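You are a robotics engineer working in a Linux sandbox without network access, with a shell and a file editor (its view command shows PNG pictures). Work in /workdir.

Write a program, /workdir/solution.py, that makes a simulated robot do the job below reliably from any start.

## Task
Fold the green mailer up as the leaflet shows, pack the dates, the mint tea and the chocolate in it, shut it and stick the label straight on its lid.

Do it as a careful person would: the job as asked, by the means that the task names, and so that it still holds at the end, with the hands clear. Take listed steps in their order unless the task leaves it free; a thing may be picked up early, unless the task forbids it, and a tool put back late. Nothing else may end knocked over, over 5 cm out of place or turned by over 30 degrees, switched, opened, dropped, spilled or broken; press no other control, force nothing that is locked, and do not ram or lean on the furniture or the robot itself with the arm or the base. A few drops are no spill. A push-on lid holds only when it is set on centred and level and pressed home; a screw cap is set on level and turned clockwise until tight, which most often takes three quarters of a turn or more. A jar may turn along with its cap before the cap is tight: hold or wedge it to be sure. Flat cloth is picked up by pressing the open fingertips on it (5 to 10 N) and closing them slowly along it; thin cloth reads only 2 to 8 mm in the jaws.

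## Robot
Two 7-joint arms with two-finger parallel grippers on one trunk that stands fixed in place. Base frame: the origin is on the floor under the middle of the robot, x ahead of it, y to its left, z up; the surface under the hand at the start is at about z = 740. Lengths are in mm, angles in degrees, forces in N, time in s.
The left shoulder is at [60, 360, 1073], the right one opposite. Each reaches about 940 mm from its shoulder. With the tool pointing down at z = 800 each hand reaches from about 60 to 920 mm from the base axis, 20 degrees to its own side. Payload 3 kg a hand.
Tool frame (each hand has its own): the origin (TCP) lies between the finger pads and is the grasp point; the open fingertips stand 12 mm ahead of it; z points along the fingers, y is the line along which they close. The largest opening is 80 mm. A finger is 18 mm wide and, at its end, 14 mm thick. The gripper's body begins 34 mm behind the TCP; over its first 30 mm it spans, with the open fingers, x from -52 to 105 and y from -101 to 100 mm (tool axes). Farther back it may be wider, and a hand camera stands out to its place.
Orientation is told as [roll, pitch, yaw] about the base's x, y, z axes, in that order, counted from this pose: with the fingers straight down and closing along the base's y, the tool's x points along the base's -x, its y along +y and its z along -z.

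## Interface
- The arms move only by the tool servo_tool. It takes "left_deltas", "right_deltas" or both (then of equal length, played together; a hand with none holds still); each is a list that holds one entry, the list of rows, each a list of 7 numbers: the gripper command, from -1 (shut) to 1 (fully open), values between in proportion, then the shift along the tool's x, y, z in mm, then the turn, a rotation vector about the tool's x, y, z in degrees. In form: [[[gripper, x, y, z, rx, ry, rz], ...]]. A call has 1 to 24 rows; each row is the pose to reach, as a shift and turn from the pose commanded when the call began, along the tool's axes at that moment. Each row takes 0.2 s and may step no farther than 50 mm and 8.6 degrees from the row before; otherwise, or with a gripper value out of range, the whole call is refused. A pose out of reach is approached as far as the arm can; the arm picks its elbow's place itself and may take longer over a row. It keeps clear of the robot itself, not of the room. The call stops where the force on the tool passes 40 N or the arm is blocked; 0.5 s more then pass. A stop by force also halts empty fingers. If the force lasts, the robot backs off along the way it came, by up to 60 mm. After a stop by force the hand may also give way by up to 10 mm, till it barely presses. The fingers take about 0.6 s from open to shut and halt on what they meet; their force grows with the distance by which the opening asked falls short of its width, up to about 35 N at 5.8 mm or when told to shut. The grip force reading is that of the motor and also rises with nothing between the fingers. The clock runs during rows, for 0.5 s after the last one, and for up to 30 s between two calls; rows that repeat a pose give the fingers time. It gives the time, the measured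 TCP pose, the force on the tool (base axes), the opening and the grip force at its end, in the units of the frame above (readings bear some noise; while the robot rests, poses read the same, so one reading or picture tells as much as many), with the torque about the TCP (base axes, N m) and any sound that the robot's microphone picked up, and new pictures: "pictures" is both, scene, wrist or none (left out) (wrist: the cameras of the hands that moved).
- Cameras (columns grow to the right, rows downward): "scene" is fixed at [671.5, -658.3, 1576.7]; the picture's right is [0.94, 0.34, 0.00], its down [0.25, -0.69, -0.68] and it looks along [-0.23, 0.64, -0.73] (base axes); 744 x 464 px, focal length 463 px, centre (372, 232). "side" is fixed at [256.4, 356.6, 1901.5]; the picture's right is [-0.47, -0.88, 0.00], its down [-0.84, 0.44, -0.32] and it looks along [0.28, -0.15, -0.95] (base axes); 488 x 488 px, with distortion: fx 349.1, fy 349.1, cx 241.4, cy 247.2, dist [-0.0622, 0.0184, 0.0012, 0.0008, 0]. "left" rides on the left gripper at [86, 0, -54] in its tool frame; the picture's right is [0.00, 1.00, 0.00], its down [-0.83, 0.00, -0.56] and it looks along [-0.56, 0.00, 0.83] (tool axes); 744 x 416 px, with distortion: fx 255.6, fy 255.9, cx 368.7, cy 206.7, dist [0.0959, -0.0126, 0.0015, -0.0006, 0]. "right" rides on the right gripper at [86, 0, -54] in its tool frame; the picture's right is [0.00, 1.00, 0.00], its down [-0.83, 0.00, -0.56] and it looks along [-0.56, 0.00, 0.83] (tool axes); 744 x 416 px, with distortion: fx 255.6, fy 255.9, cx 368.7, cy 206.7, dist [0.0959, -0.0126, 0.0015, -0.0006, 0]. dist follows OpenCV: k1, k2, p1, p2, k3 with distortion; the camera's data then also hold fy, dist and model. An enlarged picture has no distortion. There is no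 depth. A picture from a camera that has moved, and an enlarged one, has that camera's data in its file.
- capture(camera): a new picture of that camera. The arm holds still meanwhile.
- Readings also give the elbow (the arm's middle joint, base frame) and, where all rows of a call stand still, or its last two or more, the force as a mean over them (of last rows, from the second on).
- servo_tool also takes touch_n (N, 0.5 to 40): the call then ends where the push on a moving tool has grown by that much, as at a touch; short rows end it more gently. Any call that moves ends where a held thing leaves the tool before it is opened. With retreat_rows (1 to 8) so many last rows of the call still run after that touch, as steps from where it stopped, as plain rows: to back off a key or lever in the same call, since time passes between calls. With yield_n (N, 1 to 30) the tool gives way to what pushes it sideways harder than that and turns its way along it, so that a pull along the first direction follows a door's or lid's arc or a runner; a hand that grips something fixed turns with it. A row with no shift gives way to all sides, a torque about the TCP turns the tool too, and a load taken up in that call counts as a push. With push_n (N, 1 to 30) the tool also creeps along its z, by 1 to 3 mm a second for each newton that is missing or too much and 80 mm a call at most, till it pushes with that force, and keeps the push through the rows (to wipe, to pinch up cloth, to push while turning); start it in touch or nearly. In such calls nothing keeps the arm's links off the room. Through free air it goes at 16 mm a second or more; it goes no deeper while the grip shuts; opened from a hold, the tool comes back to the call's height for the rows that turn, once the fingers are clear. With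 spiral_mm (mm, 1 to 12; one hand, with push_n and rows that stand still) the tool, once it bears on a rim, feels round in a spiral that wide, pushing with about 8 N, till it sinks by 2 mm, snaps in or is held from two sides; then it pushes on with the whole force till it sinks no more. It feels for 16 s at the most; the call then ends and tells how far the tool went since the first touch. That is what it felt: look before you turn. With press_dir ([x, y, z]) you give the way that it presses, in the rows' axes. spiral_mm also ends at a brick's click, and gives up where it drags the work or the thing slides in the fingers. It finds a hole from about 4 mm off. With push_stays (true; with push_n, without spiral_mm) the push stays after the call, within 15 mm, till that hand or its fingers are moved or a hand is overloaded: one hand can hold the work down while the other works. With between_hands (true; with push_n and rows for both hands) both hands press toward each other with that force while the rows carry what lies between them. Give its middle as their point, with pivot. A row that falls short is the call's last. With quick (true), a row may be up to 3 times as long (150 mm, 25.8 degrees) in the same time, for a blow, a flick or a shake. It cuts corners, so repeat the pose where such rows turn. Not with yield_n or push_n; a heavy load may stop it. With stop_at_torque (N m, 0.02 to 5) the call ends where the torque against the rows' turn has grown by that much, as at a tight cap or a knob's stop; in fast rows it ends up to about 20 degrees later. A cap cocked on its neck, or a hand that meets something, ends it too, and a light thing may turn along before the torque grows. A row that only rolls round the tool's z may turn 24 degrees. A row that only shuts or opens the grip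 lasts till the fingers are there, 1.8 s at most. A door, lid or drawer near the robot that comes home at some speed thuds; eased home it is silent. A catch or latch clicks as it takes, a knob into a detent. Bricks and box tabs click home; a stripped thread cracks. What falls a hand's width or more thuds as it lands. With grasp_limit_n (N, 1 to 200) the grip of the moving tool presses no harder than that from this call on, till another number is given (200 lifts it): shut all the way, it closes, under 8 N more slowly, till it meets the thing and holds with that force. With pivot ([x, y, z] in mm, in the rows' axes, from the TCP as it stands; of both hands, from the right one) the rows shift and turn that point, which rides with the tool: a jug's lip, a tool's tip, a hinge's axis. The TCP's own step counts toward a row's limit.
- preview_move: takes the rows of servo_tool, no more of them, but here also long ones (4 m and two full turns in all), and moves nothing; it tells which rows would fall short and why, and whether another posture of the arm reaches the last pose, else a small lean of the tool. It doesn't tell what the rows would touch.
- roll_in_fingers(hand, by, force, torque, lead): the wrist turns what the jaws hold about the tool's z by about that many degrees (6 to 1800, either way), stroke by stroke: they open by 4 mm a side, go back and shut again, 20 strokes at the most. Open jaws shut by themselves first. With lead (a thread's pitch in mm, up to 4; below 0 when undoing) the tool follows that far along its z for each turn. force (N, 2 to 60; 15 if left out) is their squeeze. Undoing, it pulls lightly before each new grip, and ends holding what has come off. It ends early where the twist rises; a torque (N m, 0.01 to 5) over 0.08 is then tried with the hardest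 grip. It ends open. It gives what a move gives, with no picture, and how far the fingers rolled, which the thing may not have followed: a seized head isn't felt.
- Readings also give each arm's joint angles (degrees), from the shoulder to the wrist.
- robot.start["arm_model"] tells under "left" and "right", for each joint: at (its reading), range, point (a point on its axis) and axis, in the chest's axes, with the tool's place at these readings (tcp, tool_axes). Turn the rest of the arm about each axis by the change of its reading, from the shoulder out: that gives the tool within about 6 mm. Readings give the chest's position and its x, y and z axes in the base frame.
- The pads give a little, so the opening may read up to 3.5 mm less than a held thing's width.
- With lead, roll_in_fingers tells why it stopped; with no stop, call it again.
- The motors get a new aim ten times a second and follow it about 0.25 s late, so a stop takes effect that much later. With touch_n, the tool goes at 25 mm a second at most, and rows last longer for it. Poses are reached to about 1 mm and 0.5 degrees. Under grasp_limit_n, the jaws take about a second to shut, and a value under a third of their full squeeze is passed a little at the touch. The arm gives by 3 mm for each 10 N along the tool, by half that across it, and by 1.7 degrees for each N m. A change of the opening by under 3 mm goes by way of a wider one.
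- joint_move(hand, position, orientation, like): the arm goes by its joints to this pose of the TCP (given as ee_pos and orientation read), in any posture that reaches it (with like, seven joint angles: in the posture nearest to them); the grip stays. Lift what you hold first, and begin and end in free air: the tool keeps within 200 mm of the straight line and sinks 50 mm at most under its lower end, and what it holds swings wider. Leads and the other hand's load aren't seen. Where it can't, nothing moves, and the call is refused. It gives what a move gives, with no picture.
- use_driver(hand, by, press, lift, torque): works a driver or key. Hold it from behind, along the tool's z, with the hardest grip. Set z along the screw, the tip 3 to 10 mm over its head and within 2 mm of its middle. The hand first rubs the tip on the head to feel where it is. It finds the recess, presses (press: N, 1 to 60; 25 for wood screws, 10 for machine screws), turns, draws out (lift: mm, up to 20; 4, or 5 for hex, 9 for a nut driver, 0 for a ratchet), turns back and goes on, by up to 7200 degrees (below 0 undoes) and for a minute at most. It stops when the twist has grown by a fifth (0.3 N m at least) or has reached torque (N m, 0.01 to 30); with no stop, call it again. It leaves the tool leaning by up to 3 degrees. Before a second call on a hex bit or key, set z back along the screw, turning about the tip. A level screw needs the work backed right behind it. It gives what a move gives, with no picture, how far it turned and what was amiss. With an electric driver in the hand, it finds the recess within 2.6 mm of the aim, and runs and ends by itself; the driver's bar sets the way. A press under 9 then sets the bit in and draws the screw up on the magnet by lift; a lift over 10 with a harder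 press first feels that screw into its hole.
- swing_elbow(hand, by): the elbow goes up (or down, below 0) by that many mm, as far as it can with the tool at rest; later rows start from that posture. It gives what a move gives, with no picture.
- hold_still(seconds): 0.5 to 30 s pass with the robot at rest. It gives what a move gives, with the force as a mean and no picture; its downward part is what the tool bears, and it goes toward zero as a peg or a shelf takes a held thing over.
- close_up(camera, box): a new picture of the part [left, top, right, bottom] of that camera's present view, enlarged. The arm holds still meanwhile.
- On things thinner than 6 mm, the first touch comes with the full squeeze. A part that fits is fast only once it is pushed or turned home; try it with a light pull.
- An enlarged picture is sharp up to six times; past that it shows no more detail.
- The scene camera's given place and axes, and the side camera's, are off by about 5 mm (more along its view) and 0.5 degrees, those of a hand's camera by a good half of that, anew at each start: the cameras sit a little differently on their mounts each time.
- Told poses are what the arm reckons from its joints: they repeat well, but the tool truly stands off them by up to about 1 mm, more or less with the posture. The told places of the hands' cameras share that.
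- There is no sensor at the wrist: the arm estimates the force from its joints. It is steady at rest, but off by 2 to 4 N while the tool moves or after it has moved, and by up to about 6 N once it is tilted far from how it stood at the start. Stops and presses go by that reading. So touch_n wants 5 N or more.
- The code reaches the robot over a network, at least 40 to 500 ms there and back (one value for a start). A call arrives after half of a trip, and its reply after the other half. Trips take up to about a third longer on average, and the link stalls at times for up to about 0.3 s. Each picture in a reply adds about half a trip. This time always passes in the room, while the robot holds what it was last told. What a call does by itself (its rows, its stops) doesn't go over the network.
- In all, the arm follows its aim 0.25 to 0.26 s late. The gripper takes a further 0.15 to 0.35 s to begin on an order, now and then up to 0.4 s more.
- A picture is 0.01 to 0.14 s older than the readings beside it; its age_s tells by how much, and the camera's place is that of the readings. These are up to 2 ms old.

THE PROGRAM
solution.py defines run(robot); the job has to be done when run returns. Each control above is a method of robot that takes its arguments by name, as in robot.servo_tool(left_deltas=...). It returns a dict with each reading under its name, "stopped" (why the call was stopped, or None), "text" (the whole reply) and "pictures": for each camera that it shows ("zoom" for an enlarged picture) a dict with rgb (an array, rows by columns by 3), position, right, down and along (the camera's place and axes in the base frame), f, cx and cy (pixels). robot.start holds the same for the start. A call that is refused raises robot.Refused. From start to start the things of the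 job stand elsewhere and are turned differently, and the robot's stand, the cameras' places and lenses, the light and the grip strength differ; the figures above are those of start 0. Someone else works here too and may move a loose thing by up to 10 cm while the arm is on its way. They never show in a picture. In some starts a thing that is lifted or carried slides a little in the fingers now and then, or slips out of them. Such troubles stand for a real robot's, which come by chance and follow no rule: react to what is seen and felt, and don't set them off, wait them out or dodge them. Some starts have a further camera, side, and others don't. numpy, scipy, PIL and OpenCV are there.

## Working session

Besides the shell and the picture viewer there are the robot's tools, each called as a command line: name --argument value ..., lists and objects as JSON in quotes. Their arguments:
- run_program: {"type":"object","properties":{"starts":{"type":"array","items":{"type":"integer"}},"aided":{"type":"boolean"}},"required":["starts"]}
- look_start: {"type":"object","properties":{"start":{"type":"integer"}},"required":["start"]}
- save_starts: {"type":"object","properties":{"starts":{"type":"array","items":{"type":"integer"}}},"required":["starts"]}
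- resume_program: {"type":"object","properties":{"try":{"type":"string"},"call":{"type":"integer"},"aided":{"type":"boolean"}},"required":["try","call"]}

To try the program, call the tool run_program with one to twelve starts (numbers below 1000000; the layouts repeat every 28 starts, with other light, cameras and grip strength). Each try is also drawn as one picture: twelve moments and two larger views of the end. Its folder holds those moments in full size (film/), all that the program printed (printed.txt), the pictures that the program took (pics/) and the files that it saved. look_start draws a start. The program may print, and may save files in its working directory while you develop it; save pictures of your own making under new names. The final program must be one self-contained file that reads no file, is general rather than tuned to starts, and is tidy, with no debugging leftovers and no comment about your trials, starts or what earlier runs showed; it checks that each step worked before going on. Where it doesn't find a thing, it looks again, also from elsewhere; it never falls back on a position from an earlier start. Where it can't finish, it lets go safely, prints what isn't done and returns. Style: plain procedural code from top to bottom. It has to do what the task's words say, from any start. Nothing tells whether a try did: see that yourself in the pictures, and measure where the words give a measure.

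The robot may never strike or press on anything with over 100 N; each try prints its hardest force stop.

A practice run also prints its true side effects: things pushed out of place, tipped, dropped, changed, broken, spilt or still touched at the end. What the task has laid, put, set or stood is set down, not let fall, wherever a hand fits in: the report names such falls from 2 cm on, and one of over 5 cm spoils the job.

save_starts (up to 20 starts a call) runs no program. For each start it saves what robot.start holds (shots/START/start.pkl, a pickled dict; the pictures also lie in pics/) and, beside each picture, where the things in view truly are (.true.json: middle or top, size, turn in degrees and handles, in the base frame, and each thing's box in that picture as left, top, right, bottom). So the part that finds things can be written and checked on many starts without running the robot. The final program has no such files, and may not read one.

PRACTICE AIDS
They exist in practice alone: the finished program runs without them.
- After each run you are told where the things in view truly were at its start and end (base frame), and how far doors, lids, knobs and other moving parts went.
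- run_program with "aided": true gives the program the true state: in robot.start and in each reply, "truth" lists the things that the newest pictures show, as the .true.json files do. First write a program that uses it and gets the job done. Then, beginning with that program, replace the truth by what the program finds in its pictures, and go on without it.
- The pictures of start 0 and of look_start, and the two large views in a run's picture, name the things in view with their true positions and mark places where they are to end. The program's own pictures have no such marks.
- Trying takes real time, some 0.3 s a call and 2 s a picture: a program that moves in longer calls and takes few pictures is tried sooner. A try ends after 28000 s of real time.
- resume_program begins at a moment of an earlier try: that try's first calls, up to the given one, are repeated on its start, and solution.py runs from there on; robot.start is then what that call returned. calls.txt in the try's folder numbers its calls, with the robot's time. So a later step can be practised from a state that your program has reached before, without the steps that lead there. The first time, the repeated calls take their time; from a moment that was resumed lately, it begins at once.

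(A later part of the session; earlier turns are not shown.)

run_program --starts '[206050,110651,82028,448941,770976,709990,135058,702610,823343,163753,924579,573284]' --aided false

```text
start 206050: the program ran to its end; ended at 1029 s after 493 calls; force stops 0; side effects: none; picture: runs/098_start206050/film.png
truly, at the start (base frame, mm): green mailer middle [502.0, 25.0, 741.0], turned -66.0 degrees; dates middle [592.0, 597.0, 757.0], turned -11.0 degrees; green mailer inside top [506.0, 26.0, 743.0], turned -66.0 degrees; mint tea middle [576.0, 513.0, 757.0], turned -11.0 degrees; chocolate middle [559.0, 430.0, 757.0], turned -11.0 degrees; label middle [573.0, -310.0, 815.0], turned -74.0 degrees; green mailer right lid wing middle [709.0, -12.0, 741.0], turned to 0.0 degrees (shut 90.0, open 0.0); green mailer right back ear middle [631.0, -52.0, 741.0], turned to 0.0 degrees (shut 90.0, open 0.0); green mailer lid middle [661.0, 97.0, 741.0], turned to -0.0 degrees (shut 90.0, open 0.0); green mailer back wall middle [582.0, 61.0, 741.0], turned to -0.0 degrees (shut 90.0, open 0.0); green mailer left inner wall middle [412.0, 224.0, 741.0], turned to 0.0 degrees (shut 90.0, open 0.0); green mailer tuck flap middle [736.0, 131.0, 741.0], turned to -0.0 degrees (shut 90.0, open 0.0); green mailer left wall top middle [428.0, 189.0, 741.0], turned to 0.0 degrees (shut 90.0, open 0.0); green mailer right outer wall middle [560.0, -103.0, 741.0], turned to -0.0 degrees (shut 90.0, open 0.0); green mailer right wall top middle [576.0, -139.0, 741.0], turned to 0.0 degrees (shut 90.0, open 0.0); green mailer left outer wall middle [444.0, 152.0, 741.0], turned to -0.0 degrees (shut 90.0, open 0.0)
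truly, at the end (base frame, mm): green mailer middle [478.0, 30.0, 741.0], turned -90.0 degrees; dates middle [483.0, 32.0, 751.0], turned -90.0 degrees; green mailer inside top [482.0, 30.0, 743.0], turned -90.0 degrees; mint tea middle [484.0, 29.0, 767.0], turned -89.0 degrees; chocolate middle [482.0, 29.0, 783.0], turned -90.0 degrees; label middle [477.0, 15.0, 814.0], turned -90.0 degrees; green mailer left wall top middle [478.0, 130.0, 815.0], turned to 85.1 degrees (shut 90.0, open 0.0); green mailer right wall top middle [477.0, -70.0, 815.0], turned to 87.9 degrees (shut 90.0, open 0.0); green mailer right outer wall middle [477.0, -74.0, 778.0], turned to 89.6 degrees (shut 90.0, open 0.0); green mailer left outer wall middle [478.0, 133.0, 778.0], turned to 89.6 degrees (shut 90.0, open 0.0); green mailer left front ear middle [446.0, 130.0, 778.0], turned to 89.4 degrees (shut 90.0, open 0.0); green mailer right front ear middle [445.0, -70.0, 778.0], turned to 89.4 degrees (shut 90.0, open 0.0); green mailer right lid wing middle [480.0, -60.0, 785.0], turned to 94.0 degrees (shut 90.0, open 0.0); green mailer left lid wing middle [480.0, 120.0, 785.0], turned to 94.5 degrees (shut 90.0, open 0.0); green mailer left inner wall middle [478.0, 126.0, 779.0], turned to 94.3 degrees (shut 90.0, open 0.0); green mailer right inner wall middle [477.0, -67.0, 779.0], turned to 91.5 degrees (shut 90.0, open 0.0)
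truly, parts that move: green mailer right lid wing turns from 90 (shut) to 0 (open) degrees: 0 at the start, 0 to 160.7 on the way, 94 at the end; green mailer right back ear turns from 90 (shut) to 0 (open) degrees: 0 at the start, -27.6 to 145.4 on the way, 89.5 at the end; green mailer lid turns from 90 (shut) to 0 (open) degrees: -0 at the start, -92.9 to 93.8 on the way, 91.6 at the end; green mailer back wall turns from 90 (shut) to 0 (open) degrees: -0 at the start, -0 to 147.7 on the way, 91.1 at the end; green mailer left inner wall turns from 90 (shut) to 0 (open) degrees: 0 at the start, -0.1 to 110 on the way, 94.3 at the end; green mailer tuck flap turns from 90 (shut) to 0 (open) degrees: -0 at the start, -0.1 to 99.6 on the way, 87.9 at the end; green mailer left wall top turns from 90 (shut) to 0 (open) degrees: 0 at the start, -0.7 to 90 on the way, 85.1 at the end; green mailer right outer wall turns from 90 (shut) to 0 (open) degrees: -0 at the start, -0 to 90.4 on the way, 89.6 at the end
The label lies 0.2 degrees off square.
The mailer is folded, packed, shut and labelled.

start 110651: the program ran to its end; ended at 1200 s after 509 calls; force stops 0; side effects: none; picture: runs/098_start110651/film.png
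truly, at the start (base frame, mm): green mailer middle [551.0, -90.0, 741.0], turned -124.0 degrees; dates middle [479.0, 438.0, 757.0], turned 29.0 degrees; green mailer inside top [554.0, -92.0, 743.0], turned -124.0 degrees; mint tea middle [520.0, 364.0, 757.0], turned 29.0 degrees; chocolate middle [561.0, 289.0, 757.0], turned 29.0 degrees; label middle [520.0, -434.0, 815.0], turned -96.0 degrees; beige work board middle [520.0, 364.0, 744.0], turned 29.0 degrees; green mailer back wall middle [624.0, -139.0, 741.0], turned to -0.0 degrees (shut 90.0, open 0.0); green mailer lid middle [695.0, -188.0, 741.0], turned to -0.0 degrees (shut 90.0, open 0.0); green mailer left back ear middle [692.0, -37.0, 741.0], turned to 0.0 degrees (shut 90.0, open 0.0); green mailer right back ear middle [553.0, -240.0, 741.0], turned to 0.0 degrees (shut 90.0, open 0.0); green mailer left lid wing middle [761.0, -89.0, 741.0], turned to 0.0 degrees (shut 90.0, open 0.0); green mailer right lid wing middle [627.0, -286.0, 741.0], turned to 0.0 degrees (shut 90.0, open 0.0); green mailer left outer wall middle [630.0, 26.0, 741.0], turned to -0.0 degrees (shut 90.0, open 0.0); green mailer right outer wall middle [472.0, -205.0, 741.0], turned to -0.0 degrees (shut 90.0, open 0.0); green mailer front wall middle [478.0, -40.0, 741.0], turned to -0.0 degrees (shut 90.0, open 0.0)
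truly, at the end (base frame, mm): green mailer middle [468.0, -51.0, 741.0], turned -90.0 degrees; dates middle [474.0, -47.0, 751.0], turned -90.0 degrees; mint tea middle [473.0, -49.0, 767.0], turned -90.0 degrees; chocolate middle [474.0, -51.0, 783.0], turned -90.0 degrees; label middle [468.0, -68.0, 814.0], turned -89.0 degrees; green mailer left wall top middle [468.0, 50.0, 815.0], turned to 85.2 degrees (shut 90.0, open 0.0); green mailer right wall top middle [467.0, -151.0, 814.0], turned to 94.4 degrees (shut 90.0, open 0.0); green mailer right outer wall middle [467.0, -154.0, 778.0], turned to 89.7 degrees (shut 90.0, open 0.0); green mailer left outer wall middle [468.0, 53.0, 778.0], turned to 89.6 degrees (shut 90.0, open 0.0); green mailer left front ear middle [436.0, 50.0, 778.0], turned to 89.4 degrees (shut 90.0, open 0.0); green mailer right front ear middle [435.0, -151.0, 778.0], turned to 89.4 degrees (shut 90.0, open 0.0); green mailer right lid wing middle [470.0, -141.0, 785.0], turned to 93.8 degrees (shut 90.0, open 0.0); green mailer left lid wing middle [471.0, 39.0, 786.0], turned to 95.3 degrees (shut 90.0, open 0.0); green mailer left inner wall middle [468.0, 46.0, 779.0], turned to 94.2 degrees (shut 90.0, open 0.0); green mailer right inner wall middle [467.0, -147.0, 778.0], turned to 85.0 degrees (shut 90.0, open 0.0); green mailer left back ear middle [496.0, 49.0, 776.0], turned to 89.5 degrees (shut 90.0, open 0.0)
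truly, parts that move: green mailer back wall turns from 90 (shut) to 0 (open) degrees: -0 at the start, -0 to 148.1 on the way, 91.1 at the end; green mailer lid turns from 90 (shut) to 0 (open) degrees: -0 at the start, -92.8 to 92.7 on the way, 91.6 at the end; green mailer left back ear turns from 90 (shut) to 0 (open) degrees: 0 at the start, -27.8 to 146.4 on the way, 89.5 at the end; green mailer right back ear turns from 90 (shut) to 0 (open) degrees: 0 at the start, -27.8 to 144.8 on the way, 89.5 at the end; green mailer left lid wing turns from 90 (shut) to 0 (open) degrees: 0 at the start, -11.4 to 162 on the way, 95.3 at the end; green mailer right lid wing turns from 90 (shut) to 0 (open) degrees: 0 at the start, 0 to 160.9 on the way, 93.8 at the end; green mailer left outer wall turns from 90 (shut) to 0 (open) degrees: -0 at the start, -0 to 90.3 on the way, 89.6 at the end; green mailer right outer wall turns from 90 (shut) to 0 (open) degrees: -0 at the start, -0 to 90.4 on the way, 89.7 at the end
The label lies 0.9 degrees off square.
The mailer is folded, packed, shut and labelled.

start 82028: the program ran to its end; ended at 1188 s after 534 calls; force stops 0; side effects: none; picture: runs/098_start82028/film.png
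truly, at the start (base frame, mm): green mailer middle [602.0, -81.0, 741.0], turned -118.0 degrees; dates middle [563.0, 395.0, 757.0], turned 4.0 degrees; green mailer inside top [606.0, -83.0, 743.0], turned -118.0 degrees; mint tea middle [569.0, 310.0, 757.0], turned 4.0 degrees; chocolate middle [574.0, 225.0, 757.0], turned 4.0 degrees; label middle [571.0, -457.0, 815.0], turned -123.0 degrees; green mailer right outer wall middle [537.0, -205.0, 741.0], turned to -0.0 degrees (shut 90.0, open 0.0); green mailer right front ear middle [469.0, -150.0, 741.0], turned to -0.0 degrees (shut 90.0, open 0.0); green mailer right wall top middle [519.0, -241.0, 741.0], turned to 0.0 degrees (shut 90.0, open 0.0); green mailer right back ear middle [622.0, -230.0, 741.0], turned to 0.0 degrees (shut 90.0, open 0.0); green mailer right inner wall middle [501.0, -275.0, 741.0], turned to 0.0 degrees (shut 90.0, open 0.0); green mailer front wall middle [524.0, -41.0, 741.0], turned to -0.0 degrees (shut 90.0, open 0.0); green mailer back wall middle [680.0, -122.0, 741.0], turned to -0.0 degrees (shut 90.0, open 0.0); beige work board middle [569.0, 310.0, 744.0], turned 4.0 degrees; green mailer right lid wing middle [701.0, -267.0, 741.0], turned to 0.0 degrees (shut 90.0, open 0.0); green mailer lid middle [757.0, -162.0, 741.0], turned to -0.0 degrees (shut 90.0, open 0.0)
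truly, at the end (base frame, mm): green mailer middle [491.0, -105.0, 741.0], turned -86.0 degrees; dates middle [493.0, -100.0, 751.0], turned -86.0 degrees; green mailer inside top [495.0, -105.0, 743.0], turned -86.0 degrees; label middle [493.0, -123.0, 814.0], turned -86.0 degrees; green mailer right wall top middle [498.0, -205.0, 814.0], turned to 94.6 degrees (shut 90.0, open 0.0); green mailer left wall top middle [484.0, -6.0, 815.0], turned to 85.5 degrees (shut 90.0, open 0.0); green mailer right outer wall middle [498.0, -209.0, 778.0], turned to 89.7 degrees (shut 90.0, open 0.0); green mailer left outer wall middle [483.0, -2.0, 778.0], turned to 89.6 degrees (shut 90.0, open 0.0); green mailer right front ear middle [466.0, -208.0, 778.0], turned to 89.4 degrees (shut 90.0, open 0.0); green mailer right lid wing middle [499.0, -195.0, 785.0], turned to 94.9 degrees (shut 90.0, open 0.0); green mailer left front ear middle [452.0, -8.0, 778.0], turned to 89.4 degrees (shut 90.0, open 0.0); green mailer right inner wall middle [497.0, -202.0, 778.0], turned to 84.8 degrees (shut 90.0, open 0.0); green mailer left lid wing middle [487.0, -16.0, 785.0], turned to 94.8 degrees (shut 90.0, open 0.0); green mailer left inner wall middle [484.0, -9.0, 779.0], turned to 93.9 degrees (shut 90.0, open 0.0); green mailer right back ear middle [526.0, -203.0, 776.0], turned to 89.5 degrees (shut 90.0, open 0.0); green mailer left back ear middle [512.0, -4.0, 776.0], turned to 89.5 degrees (shut 90.0, open 0.0)
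truly, parts that move: green mailer right outer wall turns from 90 (shut) to 0 (open) degrees: -0 at the start, -0 to 90.4 on the way, 89.7 at the end; green mailer right front ear turns from 90 (shut) to 0 (open) degrees: -0 at the start, -16.1 to 148 on the way, 89.4 at the end; green mailer right wall top turns from 90 (shut) to 0 (open) degrees: 0 at the start, -0.1 to 95 on the way, 94.6 at the end; green mailer right back ear turns from 90 (shut) to 0 (open) degrees: 0 at the start, -27.8 to 147.9 on the way, 89.5 at the end; green mailer right inner wall turns from 90 (shut) to 0 (open) degrees: 0 at the start, -0.1 to 114 on the way, 84.8 at the end; green mailer front wall turns from 90 (shut) to 0 (open) degrees: -0 at the start, -0 to 143.8 on the way, 84.9 at the end; green mailer back wall turns from 90 (shut) to 0 (open) degrees: -0 at the start, -0 to 148.1 on the way, 91.1 at the end; green mailer right lid wing turns from 90 (shut) to 0 (open) degrees: 0 at the start, 0 to 162.1 on the way, 94.9 at the end
Setback in raising the front wall: the front stands at 6 degrees
Setback in packing the chocolate: stopped in row 11 (left hand): the held thing left the tool; the commanded pose is now the measured one
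The label lies 0.2 degrees off square.
The mailer is folded, packed, shut and labelled.

start 448941: the program ran to its end; ended at 1086 s after 521 calls; force stops 0; side effects: none; picture: runs/098_start448941/film.png
truly, at the start (base frame, mm): green mailer middle [548.0, 129.0, 741.0], turned -78.0 degrees; dates middle [692.0, 506.0, 757.0], turned -91.0 degrees; green mailer inside top [552.0, 130.0, 743.0], turned -78.0 degrees; mint tea middle [607.0, 508.0, 757.0], turned -91.0 degrees; chocolate middle [522.0, 510.0, 757.0], turned -91.0 degrees; label middle [534.0, -280.0, 815.0], turned -104.0 degrees; green mailer right front ear middle [490.0, -9.0, 741.0], turned to -0.0 degrees (shut 90.0, open 0.0); green mailer right outer wall middle [578.0, -7.0, 741.0], turned to -0.0 degrees (shut 90.0, open 0.0); green mailer right wall top middle [587.0, -46.0, 741.0], turned to 0.0 degrees (shut 90.0, open 0.0); green mailer right inner wall middle [595.0, -84.0, 741.0], turned to 0.0 degrees (shut 90.0, open 0.0); green mailer front wall middle [462.0, 111.0, 741.0], turned to -0.0 degrees (shut 90.0, open 0.0); green mailer right back ear middle [659.0, 28.0, 741.0], turned to 0.0 degrees (shut 90.0, open 0.0); green mailer back wall middle [634.0, 148.0, 741.0], turned to -0.0 degrees (shut 90.0, open 0.0); label feeder middle [580.0, -291.0, 777.0], turned -104.0 degrees; green mailer left front ear middle [437.0, 231.0, 741.0], turned to -0.0 degrees (shut 90.0, open 0.0); green mailer right lid wing middle [743.0, 50.0, 741.0], turned to 0.0 degrees (shut 90.0, open 0.0)
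truly, at the end (base frame, mm): green mailer middle [490.0, 37.0, 741.0], turned -91.0 degrees; dates middle [495.0, 40.0, 751.0], turned -90.0 degrees; green mailer inside top [494.0, 37.0, 743.0], turned -91.0 degrees; mint tea middle [495.0, 37.0, 767.0], turned -91.0 degrees; chocolate middle [495.0, 37.0, 783.0], turned -91.0 degrees; label middle [490.0, 21.0, 814.0], turned -90.0 degrees; green mailer left wall top middle [492.0, 137.0, 815.0], turned to 85.8 degrees (shut 90.0, open 0.0); green mailer right wall top middle [488.0, -63.0, 814.0], turned to 94.2 degrees (shut 90.0, open 0.0); green mailer left outer wall middle [492.0, 141.0, 778.0], turned to 89.6 degrees (shut 90.0, open 0.0); green mailer right outer wall middle [488.0, -66.0, 778.0], turned to 89.7 degrees (shut 90.0, open 0.0); green mailer right front ear middle [456.0, -62.0, 778.0], turned to 89.4 degrees (shut 90.0, open 0.0); green mailer left front ear middle [460.0, 138.0, 778.0], turned to 89.4 degrees (shut 90.0, open 0.0); green mailer left lid wing middle [494.0, 127.0, 786.0], turned to 95.1 degrees (shut 90.0, open 0.0); green mailer left inner wall middle [492.0, 133.0, 779.0], turned to 93.6 degrees (shut 90.0, open 0.0); green mailer right lid wing middle [491.0, -53.0, 786.0], turned to 95.2 degrees (shut 90.0, open 0.0); green mailer right inner wall middle [489.0, -59.0, 778.0], turned to 85.3 degrees (shut 90.0, open 0.0)
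truly, parts that move: green mailer right front ear turns from 90 (shut) to 0 (open) degrees: -0 at the start, -17.7 to 145.5 on the way, 89.4 at the end; green mailer right outer wall turns from 90 (shut) to 0 (open) degrees: -0 at the start, -0 to 90.4 on the way, 89.7 at the end; green mailer right wall top turns from 90 (shut) to 0 (open) degrees: 0 at the start, 0 to 94.9 on the way, 94.2 at the end; green mailer right inner wall turns from 90 (shut) to 0 (open) degrees: 0 at the start, 0 to 112.2 on the way, 85.3 at the end; green mailer front wall turns from 90 (shut) to 0 (open) degrees: -0 at the start, -0 to 144.5 on the way, 84.7 at the end; green mailer right back ear turns from 90 (shut) to 0 (open) degrees: 0 at the start, -27.2 to 147.2 on the way, 89.5 at the end; green mailer back wall turns from 90 (shut) to 0 (open) degrees: -0 at the start, -0 to 147.6 on the way, 91.1 at the end; green mailer left front ear turns from 90 (shut) to 0 (open) degrees: -0 at the start, -17.7 to 149.7 on the way, 89.4 at the end
The label lies 1.6 degrees off square.
The mailer is folded, packed, shut and labelled.

start 770976: the program ran to its end; ended at 1046 s after 486 calls; force stops 0; side effects: none; picture: runs/098_start770976/film.png
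truly, at the start (base frame, mm): green mailer middle [406.0, -34.0, 741.0], turned -116.0 degrees; dates middle [592.0, 343.0, 757.0], turned -110.0 degrees; green mailer inside top [410.0, -35.0, 743.0], turned -116.0 degrees; mint tea middle [512.0, 373.0, 757.0], turned -110.0 degrees; chocolate middle [432.0, 402.0, 757.0], turned -110.0 degrees; label middle [453.0, -409.0, 815.0], turned -117.0 degrees; green mailer back wall middle [486.0, -73.0, 741.0], turned to -0.0 degrees (shut 90.0, open 0.0); green mailer lid middle [563.0, -111.0, 741.0], turned to -0.0 degrees (shut 90.0, open 0.0); green mailer left back ear middle [538.0, 38.0, 741.0], turned to 0.0 degrees (shut 90.0, open 0.0); green mailer right back ear middle [430.0, -182.0, 741.0], turned to 0.0 degrees (shut 90.0, open 0.0); green mailer left lid wing middle [615.0, -4.0, 741.0], turned to 0.0 degrees (shut 90.0, open 0.0); green mailer left outer wall middle [468.0, 92.0, 741.0], turned to -0.0 degrees (shut 90.0, open 0.0); green mailer right lid wing middle [510.0, -217.0, 741.0], turned to 0.0 degrees (shut 90.0, open 0.0); green mailer front wall middle [328.0, 5.0, 741.0], turned to -0.0 degrees (shut 90.0, open 0.0); green mailer right outer wall middle [345.0, -159.0, 741.0], turned to -0.0 degrees (shut 90.0, open 0.0); green mailer tuck flap middle [637.0, -147.0, 741.0], turned to -0.0 degrees (shut 90.0, open 0.0)
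truly, at the end (base frame, mm): green mailer middle [445.0, 29.0, 741.0], turned -90.0 degrees; dates middle [450.0, 33.0, 751.0], turned -90.0 degrees; green mailer inside top [449.0, 29.0, 743.0], turned -90.0 degrees; mint tea middle [450.0, 29.0, 767.0], turned -90.0 degrees; chocolate middle [450.0, 30.0, 783.0], turned -89.0 degrees; label middle [446.0, 14.0, 814.0], turned -89.0 degrees; green mailer right wall top middle [446.0, -71.0, 815.0], turned to 88.9 degrees (shut 90.0, open 0.0); green mailer left wall top middle [445.0, 129.0, 815.0], turned to 84.9 degrees (shut 90.0, open 0.0); green mailer right outer wall middle [446.0, -74.0, 778.0], turned to 89.6 degrees (shut 90.0, open 0.0); green mailer left outer wall middle [445.0, 133.0, 778.0], turned to 89.6 degrees (shut 90.0, open 0.0); green mailer left front ear middle [412.0, 129.0, 779.0], turned to 89.4 degrees (shut 90.0, open 0.0); green mailer right front ear middle [413.0, -71.0, 779.0], turned to 89.4 degrees (shut 90.0, open 0.0); green mailer left lid wing middle [447.0, 120.0, 785.0], turned to 91.9 degrees (shut 90.0, open 0.0); green mailer right lid wing middle [449.0, -61.0, 785.0], turned to 94.2 degrees (shut 90.0, open 0.0); green mailer left inner wall middle [445.0, 126.0, 780.0], turned to 94.5 degrees (shut 90.0, open 0.0); green mailer right inner wall middle [446.0, -67.0, 779.0], turned to 90.5 degrees (shut 90.0, open 0.0)
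truly, parts that move: green mailer back wall turns from 90 (shut) to 0 (open) degrees: -0 at the start, -0 to 148.2 on the way, 91.1 at the end; green mailer lid turns from 90 (shut) to 0 (open) degrees: -0 at the start, -93.2 to 92.9 on the way, 91.6 at the end; green mailer left back ear turns from 90 (shut) to 0 (open) degrees: 0 at the start, -27.8 to 148.2 on the way, 89.5 at the end; green mailer right back ear turns from 90 (shut) to 0 (open) degrees: 0 at the start, -27.8 to 149 on the way, 89.5 at the end; green mailer left lid wing turns from 90 (shut) to 0 (open) degrees: 0 at the start, -12.8 to 159.1 on the way, 91.9 at the end; green mailer left outer wall turns from 90 (shut) to 0 (open) degrees: -0 at the start, -0 to 90.3 on the way, 89.6 at the end; green mailer right lid wing turns from 90 (shut) to 0 (open) degrees: 0 at the start, 0 to 161 on the way, 94.2 at the end; green mailer front wall turns from 90 (shut) to 0 (open) degrees: -0 at the start, -0 to 144.1 on the way, 83.2 at the end
The label lies 0.1 degrees off square.
The mailer is folded, packed, shut and labelled.

start 709990: the program ran to its end; ended at 1098 s after 514 calls; force stops 0; side effects: none; picture: runs/098_start709990/film.png
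truly, at the start (base frame, mm): green mailer middle [608.0, -91.0, 741.0], turned -107.0 degrees; dates middle [492.0, 386.0, 757.0], turned 58.0 degrees; green mailer inside top [612.0, -93.0, 743.0], turned -107.0 degrees; mint tea middle [564.0, 341.0, 757.0], turned 58.0 degrees; chocolate middle [636.0, 297.0, 757.0], turned 58.0 degrees; label middle [527.0, -460.0, 815.0], turned -69.0 degrees; green mailer right outer wall middle [567.0, -225.0, 741.0], turned to -0.0 degrees (shut 90.0, open 0.0); green mailer right wall top middle [555.0, -263.0, 741.0], turned to 0.0 degrees (shut 90.0, open 0.0); green mailer right back ear middle [654.0, -234.0, 741.0], turned to 0.0 degrees (shut 90.0, open 0.0); green mailer right front ear middle [489.0, -183.0, 741.0], turned to -0.0 degrees (shut 90.0, open 0.0); green mailer right inner wall middle [543.0, -300.0, 741.0], turned to 0.0 degrees (shut 90.0, open 0.0); green mailer back wall middle [693.0, -118.0, 741.0], turned to -0.0 degrees (shut 90.0, open 0.0); green mailer front wall middle [525.0, -65.0, 741.0], turned to 0.0 degrees (shut 90.0, open 0.0); green mailer right lid wing middle [739.0, -257.0, 741.0], turned to 0.0 degrees (shut 90.0, open 0.0); green mailer lid middle [775.0, -143.0, 741.0], turned to -0.0 degrees (shut 90.0, open 0.0); label feeder middle [572.0, -443.0, 777.0], turned -69.0 degrees
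truly, at the end (base frame, mm): green mailer middle [479.0, -36.0, 741.0], turned -91.0 degrees; dates middle [482.0, -31.0, 751.0], turned -91.0 degrees; green mailer inside top [483.0, -36.0, 743.0], turned -91.0 degrees; mint tea middle [483.0, -36.0, 767.0], turned 90.0 degrees; chocolate middle [483.0, -37.0, 783.0], turned 89.0 degrees; label middle [479.0, -51.0, 814.0], turned -91.0 degrees; green mailer right wall top middle [477.0, -136.0, 814.0], turned to 94.5 degrees (shut 90.0, open 0.0); green mailer left wall top middle [480.0, 64.0, 815.0], turned to 85.7 degrees (shut 90.0, open 0.0); green mailer right outer wall middle [477.0, -140.0, 778.0], turned to 89.7 degrees (shut 90.0, open 0.0); green mailer left outer wall middle [481.0, 67.0, 778.0], turned to 89.6 degrees (shut 90.0, open 0.0); green mailer right front ear middle [445.0, -136.0, 778.0], turned to 89.4 degrees (shut 90.0, open 0.0); green mailer right lid wing middle [480.0, -126.0, 785.0], turned to 94.1 degrees (shut 90.0, open 0.0); green mailer left front ear middle [449.0, 64.0, 778.0], turned to 89.4 degrees (shut 90.0, open 0.0); green mailer left lid wing middle [483.0, 54.0, 785.0], turned to 93.7 degrees (shut 90.0, open 0.0); green mailer right inner wall middle [477.0, -133.0, 778.0], turned to 84.9 degrees (shut 90.0, open 0.0); green mailer left inner wall middle [480.0, 60.0, 779.0], turned to 93.7 degrees (shut 90.0, open 0.0)
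truly, parts that move: green mailer right outer wall turns from 90 (shut) to 0 (open) degrees: -0 at the start, -0 to 90.3 on the way, 89.7 at the end; green mailer right wall top turns from 90 (shut) to 0 (open) degrees: 0 at the start, -0.1 to 95.1 on the way, 94.5 at the end; green mailer right back ear turns from 90 (shut) to 0 (open) degrees: 0 at the start, -27.8 to 149.4 on the way, 89.5 at the end; green mailer right front ear turns from 90 (shut) to 0 (open) degrees: -0 at the start, -15.6 to 150.2 on the way, 89.4 at the end; green mailer right inner wall turns from 90 (shut) to 0 (open) degrees: 0 at the start, -0.1 to 114.8 on the way, 84.9 at the end; green mailer back wall turns from 90 (shut) to 0 (open) degrees: -0 at the start, -0 to 147.8 on the way, 91.1 at the end; green mailer front wall turns from 90 (shut) to 0 (open) degrees: 0 at the start, 0 to 143.7 on the way, 84.9 at the end; green mailer right lid wing turns from 90 (shut) to 0 (open) degrees: 0 at the start, 0 to 161.2 on the way, 94.1 at the end
The label lies 0.2 degrees off square.
The mailer is folded, packed, shut and labelled.

start 135058: the program ran to its end; ended at 1088 s after 513 calls; force stops 0; side effects: none; picture: runs/098_start135058/film.png
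truly, at the start (base frame, mm): green mailer middle [539.0, -32.0, 741.0], turned -76.0 degrees; dates middle [529.0, 437.0, 757.0], turned 36.0 degrees; green mailer inside top [543.0, -31.0, 743.0], turned -76.0 degrees; mint tea middle [579.0, 369.0, 757.0], turned 36.0 degrees; chocolate middle [630.0, 300.0, 757.0], turned 36.0 degrees; label middle [573.0, -436.0, 815.0], turned -73.0 degrees; beige work board middle [579.0, 369.0, 744.0], turned 36.0 degrees; green mailer right back ear middle [653.0, -130.0, 741.0], turned to 0.0 degrees (shut 90.0, open 0.0); green mailer right lid wing middle [736.0, -104.0, 741.0], turned to 0.0 degrees (shut 90.0, open 0.0); green mailer right outer wall middle [574.0, -168.0, 741.0], turned to -0.0 degrees (shut 90.0, open 0.0); green mailer right wall top middle [584.0, -206.0, 741.0], turned to 0.0 degrees (shut 90.0, open 0.0); green mailer left inner wall middle [485.0, 180.0, 741.0], turned to 0.0 degrees (shut 90.0, open 0.0); green mailer back wall middle [624.0, -10.0, 741.0], turned to -0.0 degrees (shut 90.0, open 0.0); green mailer right inner wall middle [593.0, -244.0, 741.0], turned to 0.0 degrees (shut 90.0, open 0.0); green mailer lid middle [708.0, 11.0, 741.0], turned to -0.0 degrees (shut 90.0, open 0.0); green mailer left wall top middle [494.0, 142.0, 741.0], turned to 0.0 degrees (shut 90.0, open 0.0)
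truly, at the end (base frame, mm): green mailer middle [531.0, -56.0, 741.0], turned -91.0 degrees; dates middle [534.0, -51.0, 751.0], turned -91.0 degrees; green mailer inside top [535.0, -56.0, 743.0], turned -91.0 degrees; mint tea middle [535.0, -56.0, 767.0], turned -90.0 degrees; chocolate middle [534.0, -56.0, 783.0], turned -91.0 degrees; label middle [532.0, -71.0, 814.0], turned -91.0 degrees; green mailer left wall top middle [532.0, 44.0, 815.0], turned to 85.6 degrees (shut 90.0, open 0.0); green mailer right wall top middle [529.0, -157.0, 814.0], turned to 94.3 degrees (shut 90.0, open 0.0); green mailer right outer wall middle [529.0, -160.0, 778.0], turned to 89.7 degrees (shut 90.0, open 0.0); green mailer left outer wall middle [533.0, 47.0, 778.0], turned to 89.6 degrees (shut 90.0, open 0.0); green mailer right front ear middle [497.0, -156.0, 778.0], turned to 89.4 degrees (shut 90.0, open 0.0); green mailer left front ear middle [501.0, 44.0, 778.0], turned to 89.4 degrees (shut 90.0, open 0.0); green mailer right lid wing middle [531.0, -146.0, 786.0], turned to 95.3 degrees (shut 90.0, open 0.0); green mailer left lid wing middle [535.0, 33.0, 786.0], turned to 95.2 degrees (shut 90.0, open 0.0); green mailer left inner wall middle [532.0, 40.0, 779.0], turned to 93.9 degrees (shut 90.0, open 0.0); green mailer right inner wall middle [529.0, -153.0, 778.0], turned to 85.1 degrees (shut 90.0, open 0.0)
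truly, parts that move: green mailer right back ear turns from 90 (shut) to 0 (open) degrees: 0 at the start, -27.8 to 149 on the way, 89.5 at the end; green mailer right lid wing turns from 90 (shut) to 0 (open) degrees: 0 at the start, 0 to 162.9 on the way, 95.3 at the end; green mailer right outer wall turns from 90 (shut) to 0 (open) degrees: -0 at the start, -0 to 90.4 on the way, 89.7 at the end; green mailer right wall top turns from 90 (shut) to 0 (open) degrees: 0 at the start, 0 to 95 on the way, 94.3 at the end; green mailer left inner wall turns from 90 (shut) to 0 (open) degrees: 0 at the start, -0.1 to 109.7 on the way, 93.9 at the end; green mailer back wall turns from 90 (shut) to 0 (open) degrees: -0 at the start, -0 to 148.1 on the way, 91.1 at the end; green mailer right inner wall turns from 90 (shut) to 0 (open) degrees: 0 at the start, 0 to 110.1 on the way, 85.1 at the end; green mailer lid turns from 90 (shut) to 0 (open) degrees: -0 at the start, -95.2 to 93.4 on the way, 91.6 at the end
Setback in folding the front wall: the front stands at 83 degrees
The label lies 0.3 degrees off square.
The mailer is folded, packed, shut and labelled.

start 702610: the program ran to its end; ended at 1184 s after 466 calls; force stops 0; side effects: none; picture: runs/098_start702610/film.png
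truly, at the start (base frame, mm): green mailer middle [390.0, 9.0, 741.0], turned -77.0 degrees; dates middle [599.0, 434.0, 757.0], turned -7.0 degrees; green mailer inside top [394.0, 10.0, 743.0], turned -77.0 degrees; mint tea middle [589.0, 349.0, 757.0], turned -7.0 degrees; chocolate middle [579.0, 265.0, 757.0], turned -7.0 degrees; label middle [490.0, -306.0, 815.0], turned -82.0 degrees; green mailer right back ear middle [502.0, -91.0, 741.0], turned to 0.0 degrees (shut 90.0, open 0.0); green mailer right lid wing middle [586.0, -68.0, 741.0], turned to 0.0 degrees (shut 90.0, open 0.0); label feeder middle [538.0, -299.0, 777.0], turned -82.0 degrees; green mailer right wall top middle [430.0, -166.0, 741.0], turned to 0.0 degrees (shut 90.0, open 0.0); green mailer right outer wall middle [422.0, -127.0, 741.0], turned to -0.0 degrees (shut 90.0, open 0.0); green mailer right inner wall middle [439.0, -204.0, 741.0], turned to 0.0 degrees (shut 90.0, open 0.0); green mailer back wall middle [476.0, 29.0, 741.0], turned to -0.0 degrees (shut 90.0, open 0.0); green mailer lid middle [560.0, 48.0, 741.0], turned to -0.0 degrees (shut 90.0, open 0.0); beige work board middle [589.0, 349.0, 744.0], turned -7.0 degrees; green mailer tuck flap middle [641.0, 67.0, 741.0], turned to -0.0 degrees (shut 90.0, open 0.0)
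truly, at the end (base frame, mm): green mailer middle [388.0, -5.0, 741.0], turned -81.0 degrees; dates middle [392.0, -1.0, 751.0], turned -82.0 degrees; green mailer inside top [392.0, -4.0, 743.0], turned -81.0 degrees; mint tea middle [392.0, -2.0, 767.0], turned -82.0 degrees; chocolate middle [392.0, -4.0, 783.0], turned -81.0 degrees; label middle [390.0, -21.0, 814.0], turned -80.0 degrees; green mailer left wall top middle [373.0, 94.0, 815.0], turned to 85.6 degrees (shut 90.0, open 0.0); green mailer right wall top middle [404.0, -104.0, 814.0], turned to 94.6 degrees (shut 90.0, open 0.0); green mailer left outer wall middle [372.0, 97.0, 778.0], turned to 89.6 degrees (shut 90.0, open 0.0); green mailer left back ear middle [401.0, 98.0, 776.0], turned to 89.5 degrees (shut 90.0, open 0.0); green mailer left lid wing middle [377.0, 83.0, 786.0], turned to 96.2 degrees (shut 90.0, open 0.0); green mailer left inner wall middle [374.0, 90.0, 779.0], turned to 93.8 degrees (shut 90.0, open 0.0); green mailer right outer wall middle [404.0, -107.0, 778.0], turned to 89.7 degrees (shut 90.0, open 0.0); green mailer right back ear middle [432.0, -100.0, 776.0], turned to 89.5 degrees (shut 90.0, open 0.0); green mailer right lid wing middle [405.0, -93.0, 785.0], turned to 94.6 degrees (shut 90.0, open 0.0); green mailer left front ear middle [341.0, 89.0, 778.0], turned to 89.4 degrees (shut 90.0, open 0.0)
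truly, parts that move: green mailer right back ear turns from 90 (shut) to 0 (open) degrees: 0 at the start, -27.8 to 147.5 on the way, 89.5 at the end; green mailer right lid wing turns from 90 (shut) to 0 (open) degrees: 0 at the start, 0 to 161.1 on the way, 94.6 at the end; green mailer right wall top turns from 90 (shut) to 0 (open) degrees: 0 at the start, 0 to 95 on the way, 94.6 at the end; green mailer right outer wall turns from 90 (shut) to 0 (open) degrees: -0 at the start, -0 to 90.4 on the way, 89.7 at the end; green mailer right inner wall turns from 90 (shut) to 0 (open) degrees: 0 at the start, 0 to 109.7 on the way, 84.8 at the end; green mailer back wall turns from 90 (shut) to 0 (open) degrees: -0 at the start, -0 to 148.1 on the way, 91.1 at the end; green mailer lid turns from 90 (shut) to 0 (open) degrees: -0 at the start, -95.3 to 92.5 on the way, 91.6 at the end; green mailer tuck flap turns from 90 (shut) to 0 (open) degrees: -0 at the start, -0.8 to 98.8 on the way, 87.9 at the end
The label lies 1.4 degrees off square.
The mailer is folded, packed, shut and labelled.

start 823343: the program ran to its end; ended at 1053 s after 493 calls; force stops 0; side effects: none; picture: runs/098_start823343/film.png
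truly, at the start (base frame, mm): green mailer middle [530.0, 12.0, 741.0], turned -78.0 degrees; dates middle [496.0, 490.0, 757.0], turned 23.0 degrees; green mailer inside top [534.0, 13.0, 743.0], turned -78.0 degrees; mint tea middle [529.0, 412.0, 757.0], turned 23.0 degrees; chocolate middle [561.0, 333.0, 757.0], turned 23.0 degrees; label middle [590.0, -355.0, 815.0], turned -106.0 degrees; beige work board middle [529.0, 412.0, 744.0], turned 23.0 degrees; green mailer right wall top middle [568.0, -164.0, 741.0], turned to 0.0 degrees (shut 90.0, open 0.0); green mailer right outer wall middle [560.0, -125.0, 741.0], turned to -0.0 degrees (shut 90.0, open 0.0); green mailer right inner wall middle [577.0, -202.0, 741.0], turned to 0.0 degrees (shut 90.0, open 0.0); green mailer left inner wall middle [484.0, 226.0, 741.0], turned to 0.0 degrees (shut 90.0, open 0.0); green mailer right back ear middle [641.0, -90.0, 741.0], turned to 0.0 degrees (shut 90.0, open 0.0); green mailer right front ear middle [472.0, -126.0, 741.0], turned to -0.0 degrees (shut 90.0, open 0.0); green mailer left wall top middle [492.0, 188.0, 741.0], turned to 0.0 degrees (shut 90.0, open 0.0); green mailer right lid wing middle [725.0, -68.0, 741.0], turned to 0.0 degrees (shut 90.0, open 0.0); leaflet middle [862.0, 459.0, 873.0], turned -105.0 degrees
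truly, at the end (base frame, mm): green mailer middle [478.0, -19.0, 741.0], turned -85.0 degrees; dates middle [482.0, -15.0, 751.0], turned -85.0 degrees; green mailer inside top [482.0, -18.0, 743.0], turned -85.0 degrees; mint tea middle [483.0, -20.0, 767.0], turned -84.0 degrees; chocolate middle [482.0, -18.0, 783.0], turned -84.0 degrees; label middle [478.0, -33.0, 814.0], turned -86.0 degrees; green mailer left wall top middle [469.0, 81.0, 815.0], turned to 84.6 degrees (shut 90.0, open 0.0); green mailer right wall top middle [487.0, -118.0, 815.0], turned to 89.3 degrees (shut 90.0, open 0.0); green mailer left outer wall middle [469.0, 85.0, 778.0], turned to 89.6 degrees (shut 90.0, open 0.0); green mailer right outer wall middle [487.0, -122.0, 778.0], turned to 89.6 degrees (shut 90.0, open 0.0); green mailer left front ear middle [436.0, 78.0, 779.0], turned to 89.4 degrees (shut 90.0, open 0.0); green mailer right front ear middle [454.0, -121.0, 779.0], turned to 89.4 degrees (shut 90.0, open 0.0); green mailer right lid wing middle [488.0, -109.0, 785.0], turned to 91.6 degrees (shut 90.0, open 0.0); green mailer left lid wing middle [473.0, 71.0, 786.0], turned to 95.5 degrees (shut 90.0, open 0.0); green mailer left inner wall middle [469.0, 77.0, 780.0], turned to 94.8 degrees (shut 90.0, open 0.0); green mailer right inner wall middle [486.0, -115.0, 779.0], turned to 90.1 degrees (shut 90.0, open 0.0)
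truly, parts that move: green mailer right wall top turns from 90 (shut) to 0 (open) degrees: 0 at the start, 0 to 93.8 on the way, 89.3 at the end; green mailer right outer wall turns from 90 (shut) to 0 (open) degrees: -0 at the start, -0 to 90.4 on the way, 89.6 at the end; green mailer right inner wall turns from 90 (shut) to 0 (open) degrees: 0 at the start, 0 to 110 on the way, 90.1 at the end; green mailer left inner wall turns from 90 (shut) to 0 (open) degrees: 0 at the start, -0.1 to 110.1 on the way, 94.8 at the end; green mailer right back ear turns from 90 (shut) to 0 (open) degrees: 0 at the start, -27.8 to 144.8 on the way, 89.5 at the end; green mailer right front ear turns from 90 (shut) to 0 (open) degrees: -0 at the start, -17 to 149.4 on the way, 89.4 at the end; green mailer left wall top turns from 90 (shut) to 0 (open) degrees: 0 at the start, -0.6 to 90 on the way, 84.6 at the end; green mailer right lid wing turns from 90 (shut) to 0 (open) degrees: 0 at the start, 0 to 157.1 on the way, 91.6 at the end
The label lies 0.9 degrees off square.
The mailer is folded, packed, shut and labelled.

start 163753: the program ran to its end; ended at 1156 s after 545 calls; force stops 1, the hardest at 40 N; side effects: none; picture: runs/098_start163753/film.png
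truly, at the start (base frame, mm): green mailer middle [439.0, -92.0, 741.0], turned -70.0 degrees; dates middle [527.0, 272.0, 757.0], turned 162.0 degrees; green mailer inside top [443.0, -91.0, 743.0], turned -70.0 degrees; mint tea middle [554.0, 352.0, 757.0], turned 162.0 degrees; chocolate middle [581.0, 433.0, 757.0], turned 162.0 degrees; label middle [450.0, -420.0, 815.0], turned -84.0 degrees; beige work board middle [554.0, 352.0, 744.0], turned 162.0 degrees; green mailer right back ear middle [562.0, -179.0, 741.0], turned to 0.0 degrees (shut 90.0, open 0.0); green mailer left inner wall middle [366.0, 114.0, 741.0], turned to 0.0 degrees (shut 90.0, open 0.0); green mailer right lid wing middle [643.0, -146.0, 741.0], turned to 0.0 degrees (shut 90.0, open 0.0); green mailer right inner wall middle [513.0, -298.0, 741.0], turned to 0.0 degrees (shut 90.0, open 0.0); green mailer right wall top middle [500.0, -262.0, 741.0], turned to 0.0 degrees (shut 90.0, open 0.0); label feeder middle [498.0, -414.0, 777.0], turned -84.0 degrees; green mailer right outer wall middle [487.0, -224.0, 741.0], turned to -0.0 degrees (shut 90.0, open 0.0); green mailer left wall top middle [379.0, 77.0, 741.0], turned to 0.0 degrees (shut 90.0, open 0.0); green mailer left lid wing middle [563.0, 78.0, 741.0], turned to 0.0 degrees (shut 90.0, open 0.0)
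truly, at the end (base frame, mm): green mailer middle [437.0, -51.0, 741.0], turned -85.0 degrees; dates middle [441.0, -48.0, 751.0], turned 95.0 degrees; green mailer inside top [441.0, -50.0, 743.0], turned -85.0 degrees; mint tea middle [440.0, -50.0, 767.0], turned 95.0 degrees; chocolate middle [442.0, -53.0, 783.0], turned 96.0 degrees; label middle [438.0, -63.0, 814.0], turned -86.0 degrees; green mailer left wall top middle [429.0, 49.0, 815.0], turned to 86.2 degrees (shut 90.0, open 0.0); green mailer right wall top middle [446.0, -150.0, 815.0], turned to 87.0 degrees (shut 90.0, open 0.0); green mailer left outer wall middle [428.0, 52.0, 778.0], turned to 89.6 degrees (shut 90.0, open 0.0); green mailer left front ear middle [396.0, 46.0, 779.0], turned to 89.4 degrees (shut 90.0, open 0.0); green mailer right outer wall middle [447.0, -154.0, 778.0], turned to 89.6 degrees (shut 90.0, open 0.0); green mailer left lid wing middle [432.0, 39.0, 785.0], turned to 94.4 degrees (shut 90.0, open 0.0); green mailer left inner wall middle [429.0, 45.0, 779.0], turned to 93.2 degrees (shut 90.0, open 0.0); green mailer right front ear middle [413.0, -153.0, 779.0], turned to 89.4 degrees (shut 90.0, open 0.0); green mailer right lid wing middle [448.0, -140.0, 785.0], turned to 94.6 degrees (shut 90.0, open 0.0); green mailer right inner wall middle [446.0, -147.0, 779.0], turned to 92.4 degrees (shut 90.0, open 0.0)
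truly, parts that move: green mailer right back ear turns from 90 (shut) to 0 (open) degrees: 0 at the start, -27.8 to 147.2 on the way, 89.5 at the end; green mailer left inner wall turns from 90 (shut) to 0 (open) degrees: 0 at the start, -0.1 to 110.1 on the way, 93.2 at the end; green mailer right lid wing turns from 90 (shut) to 0 (open) degrees: 0 at the start, 0 to 161.8 on the way, 94.6 at the end; green mailer right inner wall turns from 90 (shut) to 0 (open) degrees: 0 at the start, 0 to 109.5 on the way, 92.4 at the end; green mailer right wall top turns from 90 (shut) to 0 (open) degrees: 0 at the start, 0 to 90 on the way, 87 at the end; green mailer right outer wall turns from 90 (shut) to 0 (open) degrees: -0 at the start, -0 to 90.3 on the way, 89.6 at the end; green mailer left wall top turns from 90 (shut) to 0 (open) degrees: 0 at the start, -0.6 to 90.9 on the way, 86.2 at the end; green mailer left lid wing turns from 90 (shut) to 0 (open) degrees: 0 at the start, -14.6 to 161.8 on the way, 94.4 at the end
Setback in raising the back wall: stopped in row 2 (left hand): the force on the tool passed its limit at 40 N (the readings are from after the stop); the commanded pose is now the measured one
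Setback in packing the mint tea: stopped in row 10 (left hand): the held thing left the tool; the commanded pose is now the measured one
Setback in packing the chocolate: stopped in row 9 (left hand): the held thing left the tool; the commanded pose is now the measured one
The label lies 0.8 degrees off square.
The mailer is folded, packed, shut and labelled.

start 924579: the program ran to its end; ended at 1010 s after 481 calls; force stops 0; side effects: none; picture: runs/098_start924579/film.png
truly, at the start (base frame, mm): green mailer middle [559.0, 16.0, 741.0], turned -66.0 degrees; dates middle [624.0, 380.0, 757.0], turned 151.0 degrees; green mailer inside top [562.0, 18.0, 743.0], turned -66.0 degrees; mint tea middle [665.0, 455.0, 757.0], turned 151.0 degrees; chocolate middle [707.0, 529.0, 757.0], turned 151.0 degrees; label middle [650.0, -407.0, 815.0], turned -76.0 degrees; green mailer right front ear middle [531.0, -131.0, 741.0], turned to -0.0 degrees (shut 90.0, open 0.0); green mailer front wall middle [479.0, -20.0, 741.0], turned to -0.0 degrees (shut 90.0, open 0.0); green mailer right outer wall middle [616.0, -111.0, 741.0], turned to -0.0 degrees (shut 90.0, open 0.0); green mailer right wall top middle [633.0, -148.0, 741.0], turned to 0.0 degrees (shut 90.0, open 0.0); beige work board middle [665.0, 455.0, 744.0], turned 151.0 degrees; green mailer right back ear middle [688.0, -60.0, 741.0], turned to 0.0 degrees (shut 90.0, open 0.0); green mailer back wall middle [639.0, 53.0, 741.0], turned to -0.0 degrees (shut 90.0, open 0.0); green mailer right inner wall middle [649.0, -183.0, 741.0], turned to 0.0 degrees (shut 90.0, open 0.0); green mailer left front ear middle [429.0, 92.0, 741.0], turned to -0.0 degrees (shut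 90.0, open 0.0); green mailer left outer wall middle [501.0, 144.0, 741.0], turned to -0.0 degrees (shut 90.0, open 0.0)
truly, at the end (base frame, mm): green mailer middle [537.0, 56.0, 741.0], turned -90.0 degrees; dates middle [542.0, 60.0, 751.0], turned 90.0 degrees; green mailer inside top [541.0, 56.0, 743.0], turned -90.0 degrees; mint tea middle [542.0, 57.0, 767.0], turned 91.0 degrees; chocolate middle [541.0, 54.0, 783.0], turned 90.0 degrees; label middle [533.0, 39.0, 814.0], turned -88.0 degrees; green mailer right wall top middle [536.0, -44.0, 814.0], turned to 91.3 degrees (shut 90.0, open 0.0); green mailer left wall top middle [538.0, 156.0, 815.0], turned to 85.6 degrees (shut 90.0, open 0.0); green mailer right outer wall middle [536.0, -47.0, 778.0], turned to 89.6 degrees (shut 90.0, open 0.0); green mailer left outer wall middle [538.0, 160.0, 778.0], turned to 89.6 degrees (shut 90.0, open 0.0); green mailer right front ear middle [504.0, -44.0, 779.0], turned to 89.4 degrees (shut 90.0, open 0.0); green mailer left front ear middle [505.0, 156.0, 779.0], turned to 89.4 degrees (shut 90.0, open 0.0); green mailer right lid wing middle [539.0, -34.0, 785.0], turned to 93.6 degrees (shut 90.0, open 0.0); green mailer left lid wing middle [540.0, 146.0, 785.0], turned to 94.7 degrees (shut 90.0, open 0.0); green mailer right inner wall middle [536.0, -40.0, 779.0], turned to 88.1 degrees (shut 90.0, open 0.0); green mailer left inner wall middle [538.0, 153.0, 779.0], turned to 93.8 degrees (shut 90.0, open 0.0)
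truly, parts that move: green mailer right front ear turns from 90 (shut) to 0 (open) degrees: -0 at the start, -15.6 to 147.8 on the way, 89.4 at the end; green mailer front wall turns from 90 (shut) to 0 (open) degrees: -0 at the start, -0 to 143.7 on the way, 84.1 at the end; green mailer right outer wall turns from 90 (shut) to 0 (open) degrees: -0 at the start, -0 to 90.3 on the way, 89.6 at the end; green mailer right wall top turns from 90 (shut) to 0 (open) degrees: 0 at the start, 0 to 92.3 on the way, 91.3 at the end; green mailer right back ear turns from 90 (shut) to 0 (open) degrees: 0 at the start, -27.7 to 149.2 on the way, 89.5 at the end; green mailer back wall turns from 90 (shut) to 0 (open) degrees: -0 at the start, -0 to 147.7 on the way, 91.1 at the end; green mailer right inner wall turns from 90 (shut) to 0 (open) degrees: 0 at the start, 0 to 113 on the way, 88.1 at the end; green mailer left front ear turns from 90 (shut) to 0 (open) degrees: -0 at the start, -15.6 to 151.1 on the way, 89.4 at the end
The label lies 2.7 degrees off square.
The mailer is folded, packed, shut and labelled.

start 573284: the program ran to its end; ended at 1090 s after 482 calls; force stops 0; side effects: none; picture: runs/098_start573284/film.png
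truly, at the start (base frame, mm): green mailer middle [566.0, -14.0, 741.0], turned -96.0 degrees; dates middle [754.0, 376.0, 757.0], turned -1.0 degrees; green mailer inside top [570.0, -14.0, 743.0], turned -96.0 degrees; mint tea middle [753.0, 291.0, 757.0], turned -1.0 degrees; chocolate middle [752.0, 206.0, 757.0], turned -1.0 degrees; label middle [609.0, -347.0, 815.0], turned -120.0 degrees; green mailer left inner wall middle [589.0, 204.0, 741.0], turned to 0.0 degrees (shut 90.0, open 0.0); green mailer right outer wall middle [552.0, -153.0, 741.0], turned to -0.0 degrees (shut 90.0, open 0.0); green mailer right front ear middle [467.0, -127.0, 741.0], turned to -0.0 degrees (shut 90.0, open 0.0); green mailer right wall top middle [548.0, -193.0, 741.0], turned to 0.0 degrees (shut 90.0, open 0.0); green mailer left wall top middle [585.0, 165.0, 741.0], turned to 0.0 degrees (shut 90.0, open 0.0); green mailer right inner wall middle [544.0, -232.0, 741.0], turned to 0.0 degrees (shut 90.0, open 0.0); green mailer right back ear middle [640.0, -145.0, 741.0], turned to 0.0 degrees (shut 90.0, open 0.0); green mailer left outer wall middle [581.0, 125.0, 741.0], turned to -0.0 degrees (shut 90.0, open 0.0); green mailer left front ear middle [493.0, 117.0, 741.0], turned to -0.0 degrees (shut 90.0, open 0.0); green mailer front wall middle [479.0, -5.0, 741.0], turned to -0.0 degrees (shut 90.0, open 0.0)
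truly, at the end (base frame, mm): green mailer middle [530.0, -34.0, 741.0], turned -87.0 degrees; dates middle [535.0, -31.0, 751.0], turned -87.0 degrees; green mailer inside top [534.0, -34.0, 743.0], turned -87.0 degrees; mint tea middle [535.0, -33.0, 767.0], turned -87.0 degrees; chocolate middle [535.0, -34.0, 783.0], turned -87.0 degrees; label middle [530.0, -49.0, 814.0], turned -86.0 degrees; green mailer right wall top middle [534.0, -134.0, 814.0], turned to 94.6 degrees (shut 90.0, open 0.0); green mailer left wall top middle [525.0, 66.0, 815.0], turned to 84.8 degrees (shut 90.0, open 0.0); green mailer right outer wall middle [535.0, -138.0, 778.0], turned to 89.7 degrees (shut 90.0, open 0.0); green mailer left outer wall middle [525.0, 69.0, 778.0], turned to 89.6 degrees (shut 90.0, open 0.0); green mailer right front ear middle [503.0, -136.0, 778.0], turned to 89.4 degrees (shut 90.0, open 0.0); green mailer right lid wing middle [536.0, -124.0, 785.0], turned to 94.2 degrees (shut 90.0, open 0.0); green mailer left front ear middle [493.0, 64.0, 778.0], turned to 89.4 degrees (shut 90.0, open 0.0); green mailer right inner wall middle [534.0, -131.0, 778.0], turned to 84.9 degrees (shut 90.0, open 0.0); green mailer left lid wing middle [528.0, 55.0, 786.0], turned to 95.4 degrees (shut 90.0, open 0.0); green mailer left inner wall middle [525.0, 62.0, 780.0], turned to 94.6 degrees (shut 90.0, open 0.0)
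truly, parts that move: green mailer left inner wall turns from 90 (shut) to 0 (open) degrees: 0 at the start, -0.1 to 109.6 on the way, 94.6 at the end; green mailer right outer wall turns from 90 (shut) to 0 (open) degrees: -0 at the start, -0 to 90.4 on the way, 89.7 at the end; green mailer right front ear turns from 90 (shut) to 0 (open) degrees: -0 at the start, -14.7 to 145.7 on the way, 89.4 at the end; green mailer right wall top turns from 90 (shut) to 0 (open) degrees: 0 at the start, 0 to 95 on the way, 94.6 at the end; green mailer left wall top turns from 90 (shut) to 0 (open) degrees: 0 at the start, -0.6 to 90.2 on the way, 84.8 at the end; green mailer right inner wall turns from 90 (shut) to 0 (open) degrees: 0 at the start, 0 to 109.5 on the way, 84.9 at the end; green mailer right back ear turns from 90 (shut) to 0 (open) degrees: 0 at the start, -27.8 to 151.6 on the way, 89.5 at the end; green mailer left outer wall turns from 90 (shut) to 0 (open) degrees: -0 at the start, -0 to 90.3 on the way, 89.6 at the end
The label lies 1.4 degrees off square.
The mailer is folded, packed, shut and labelled.
```

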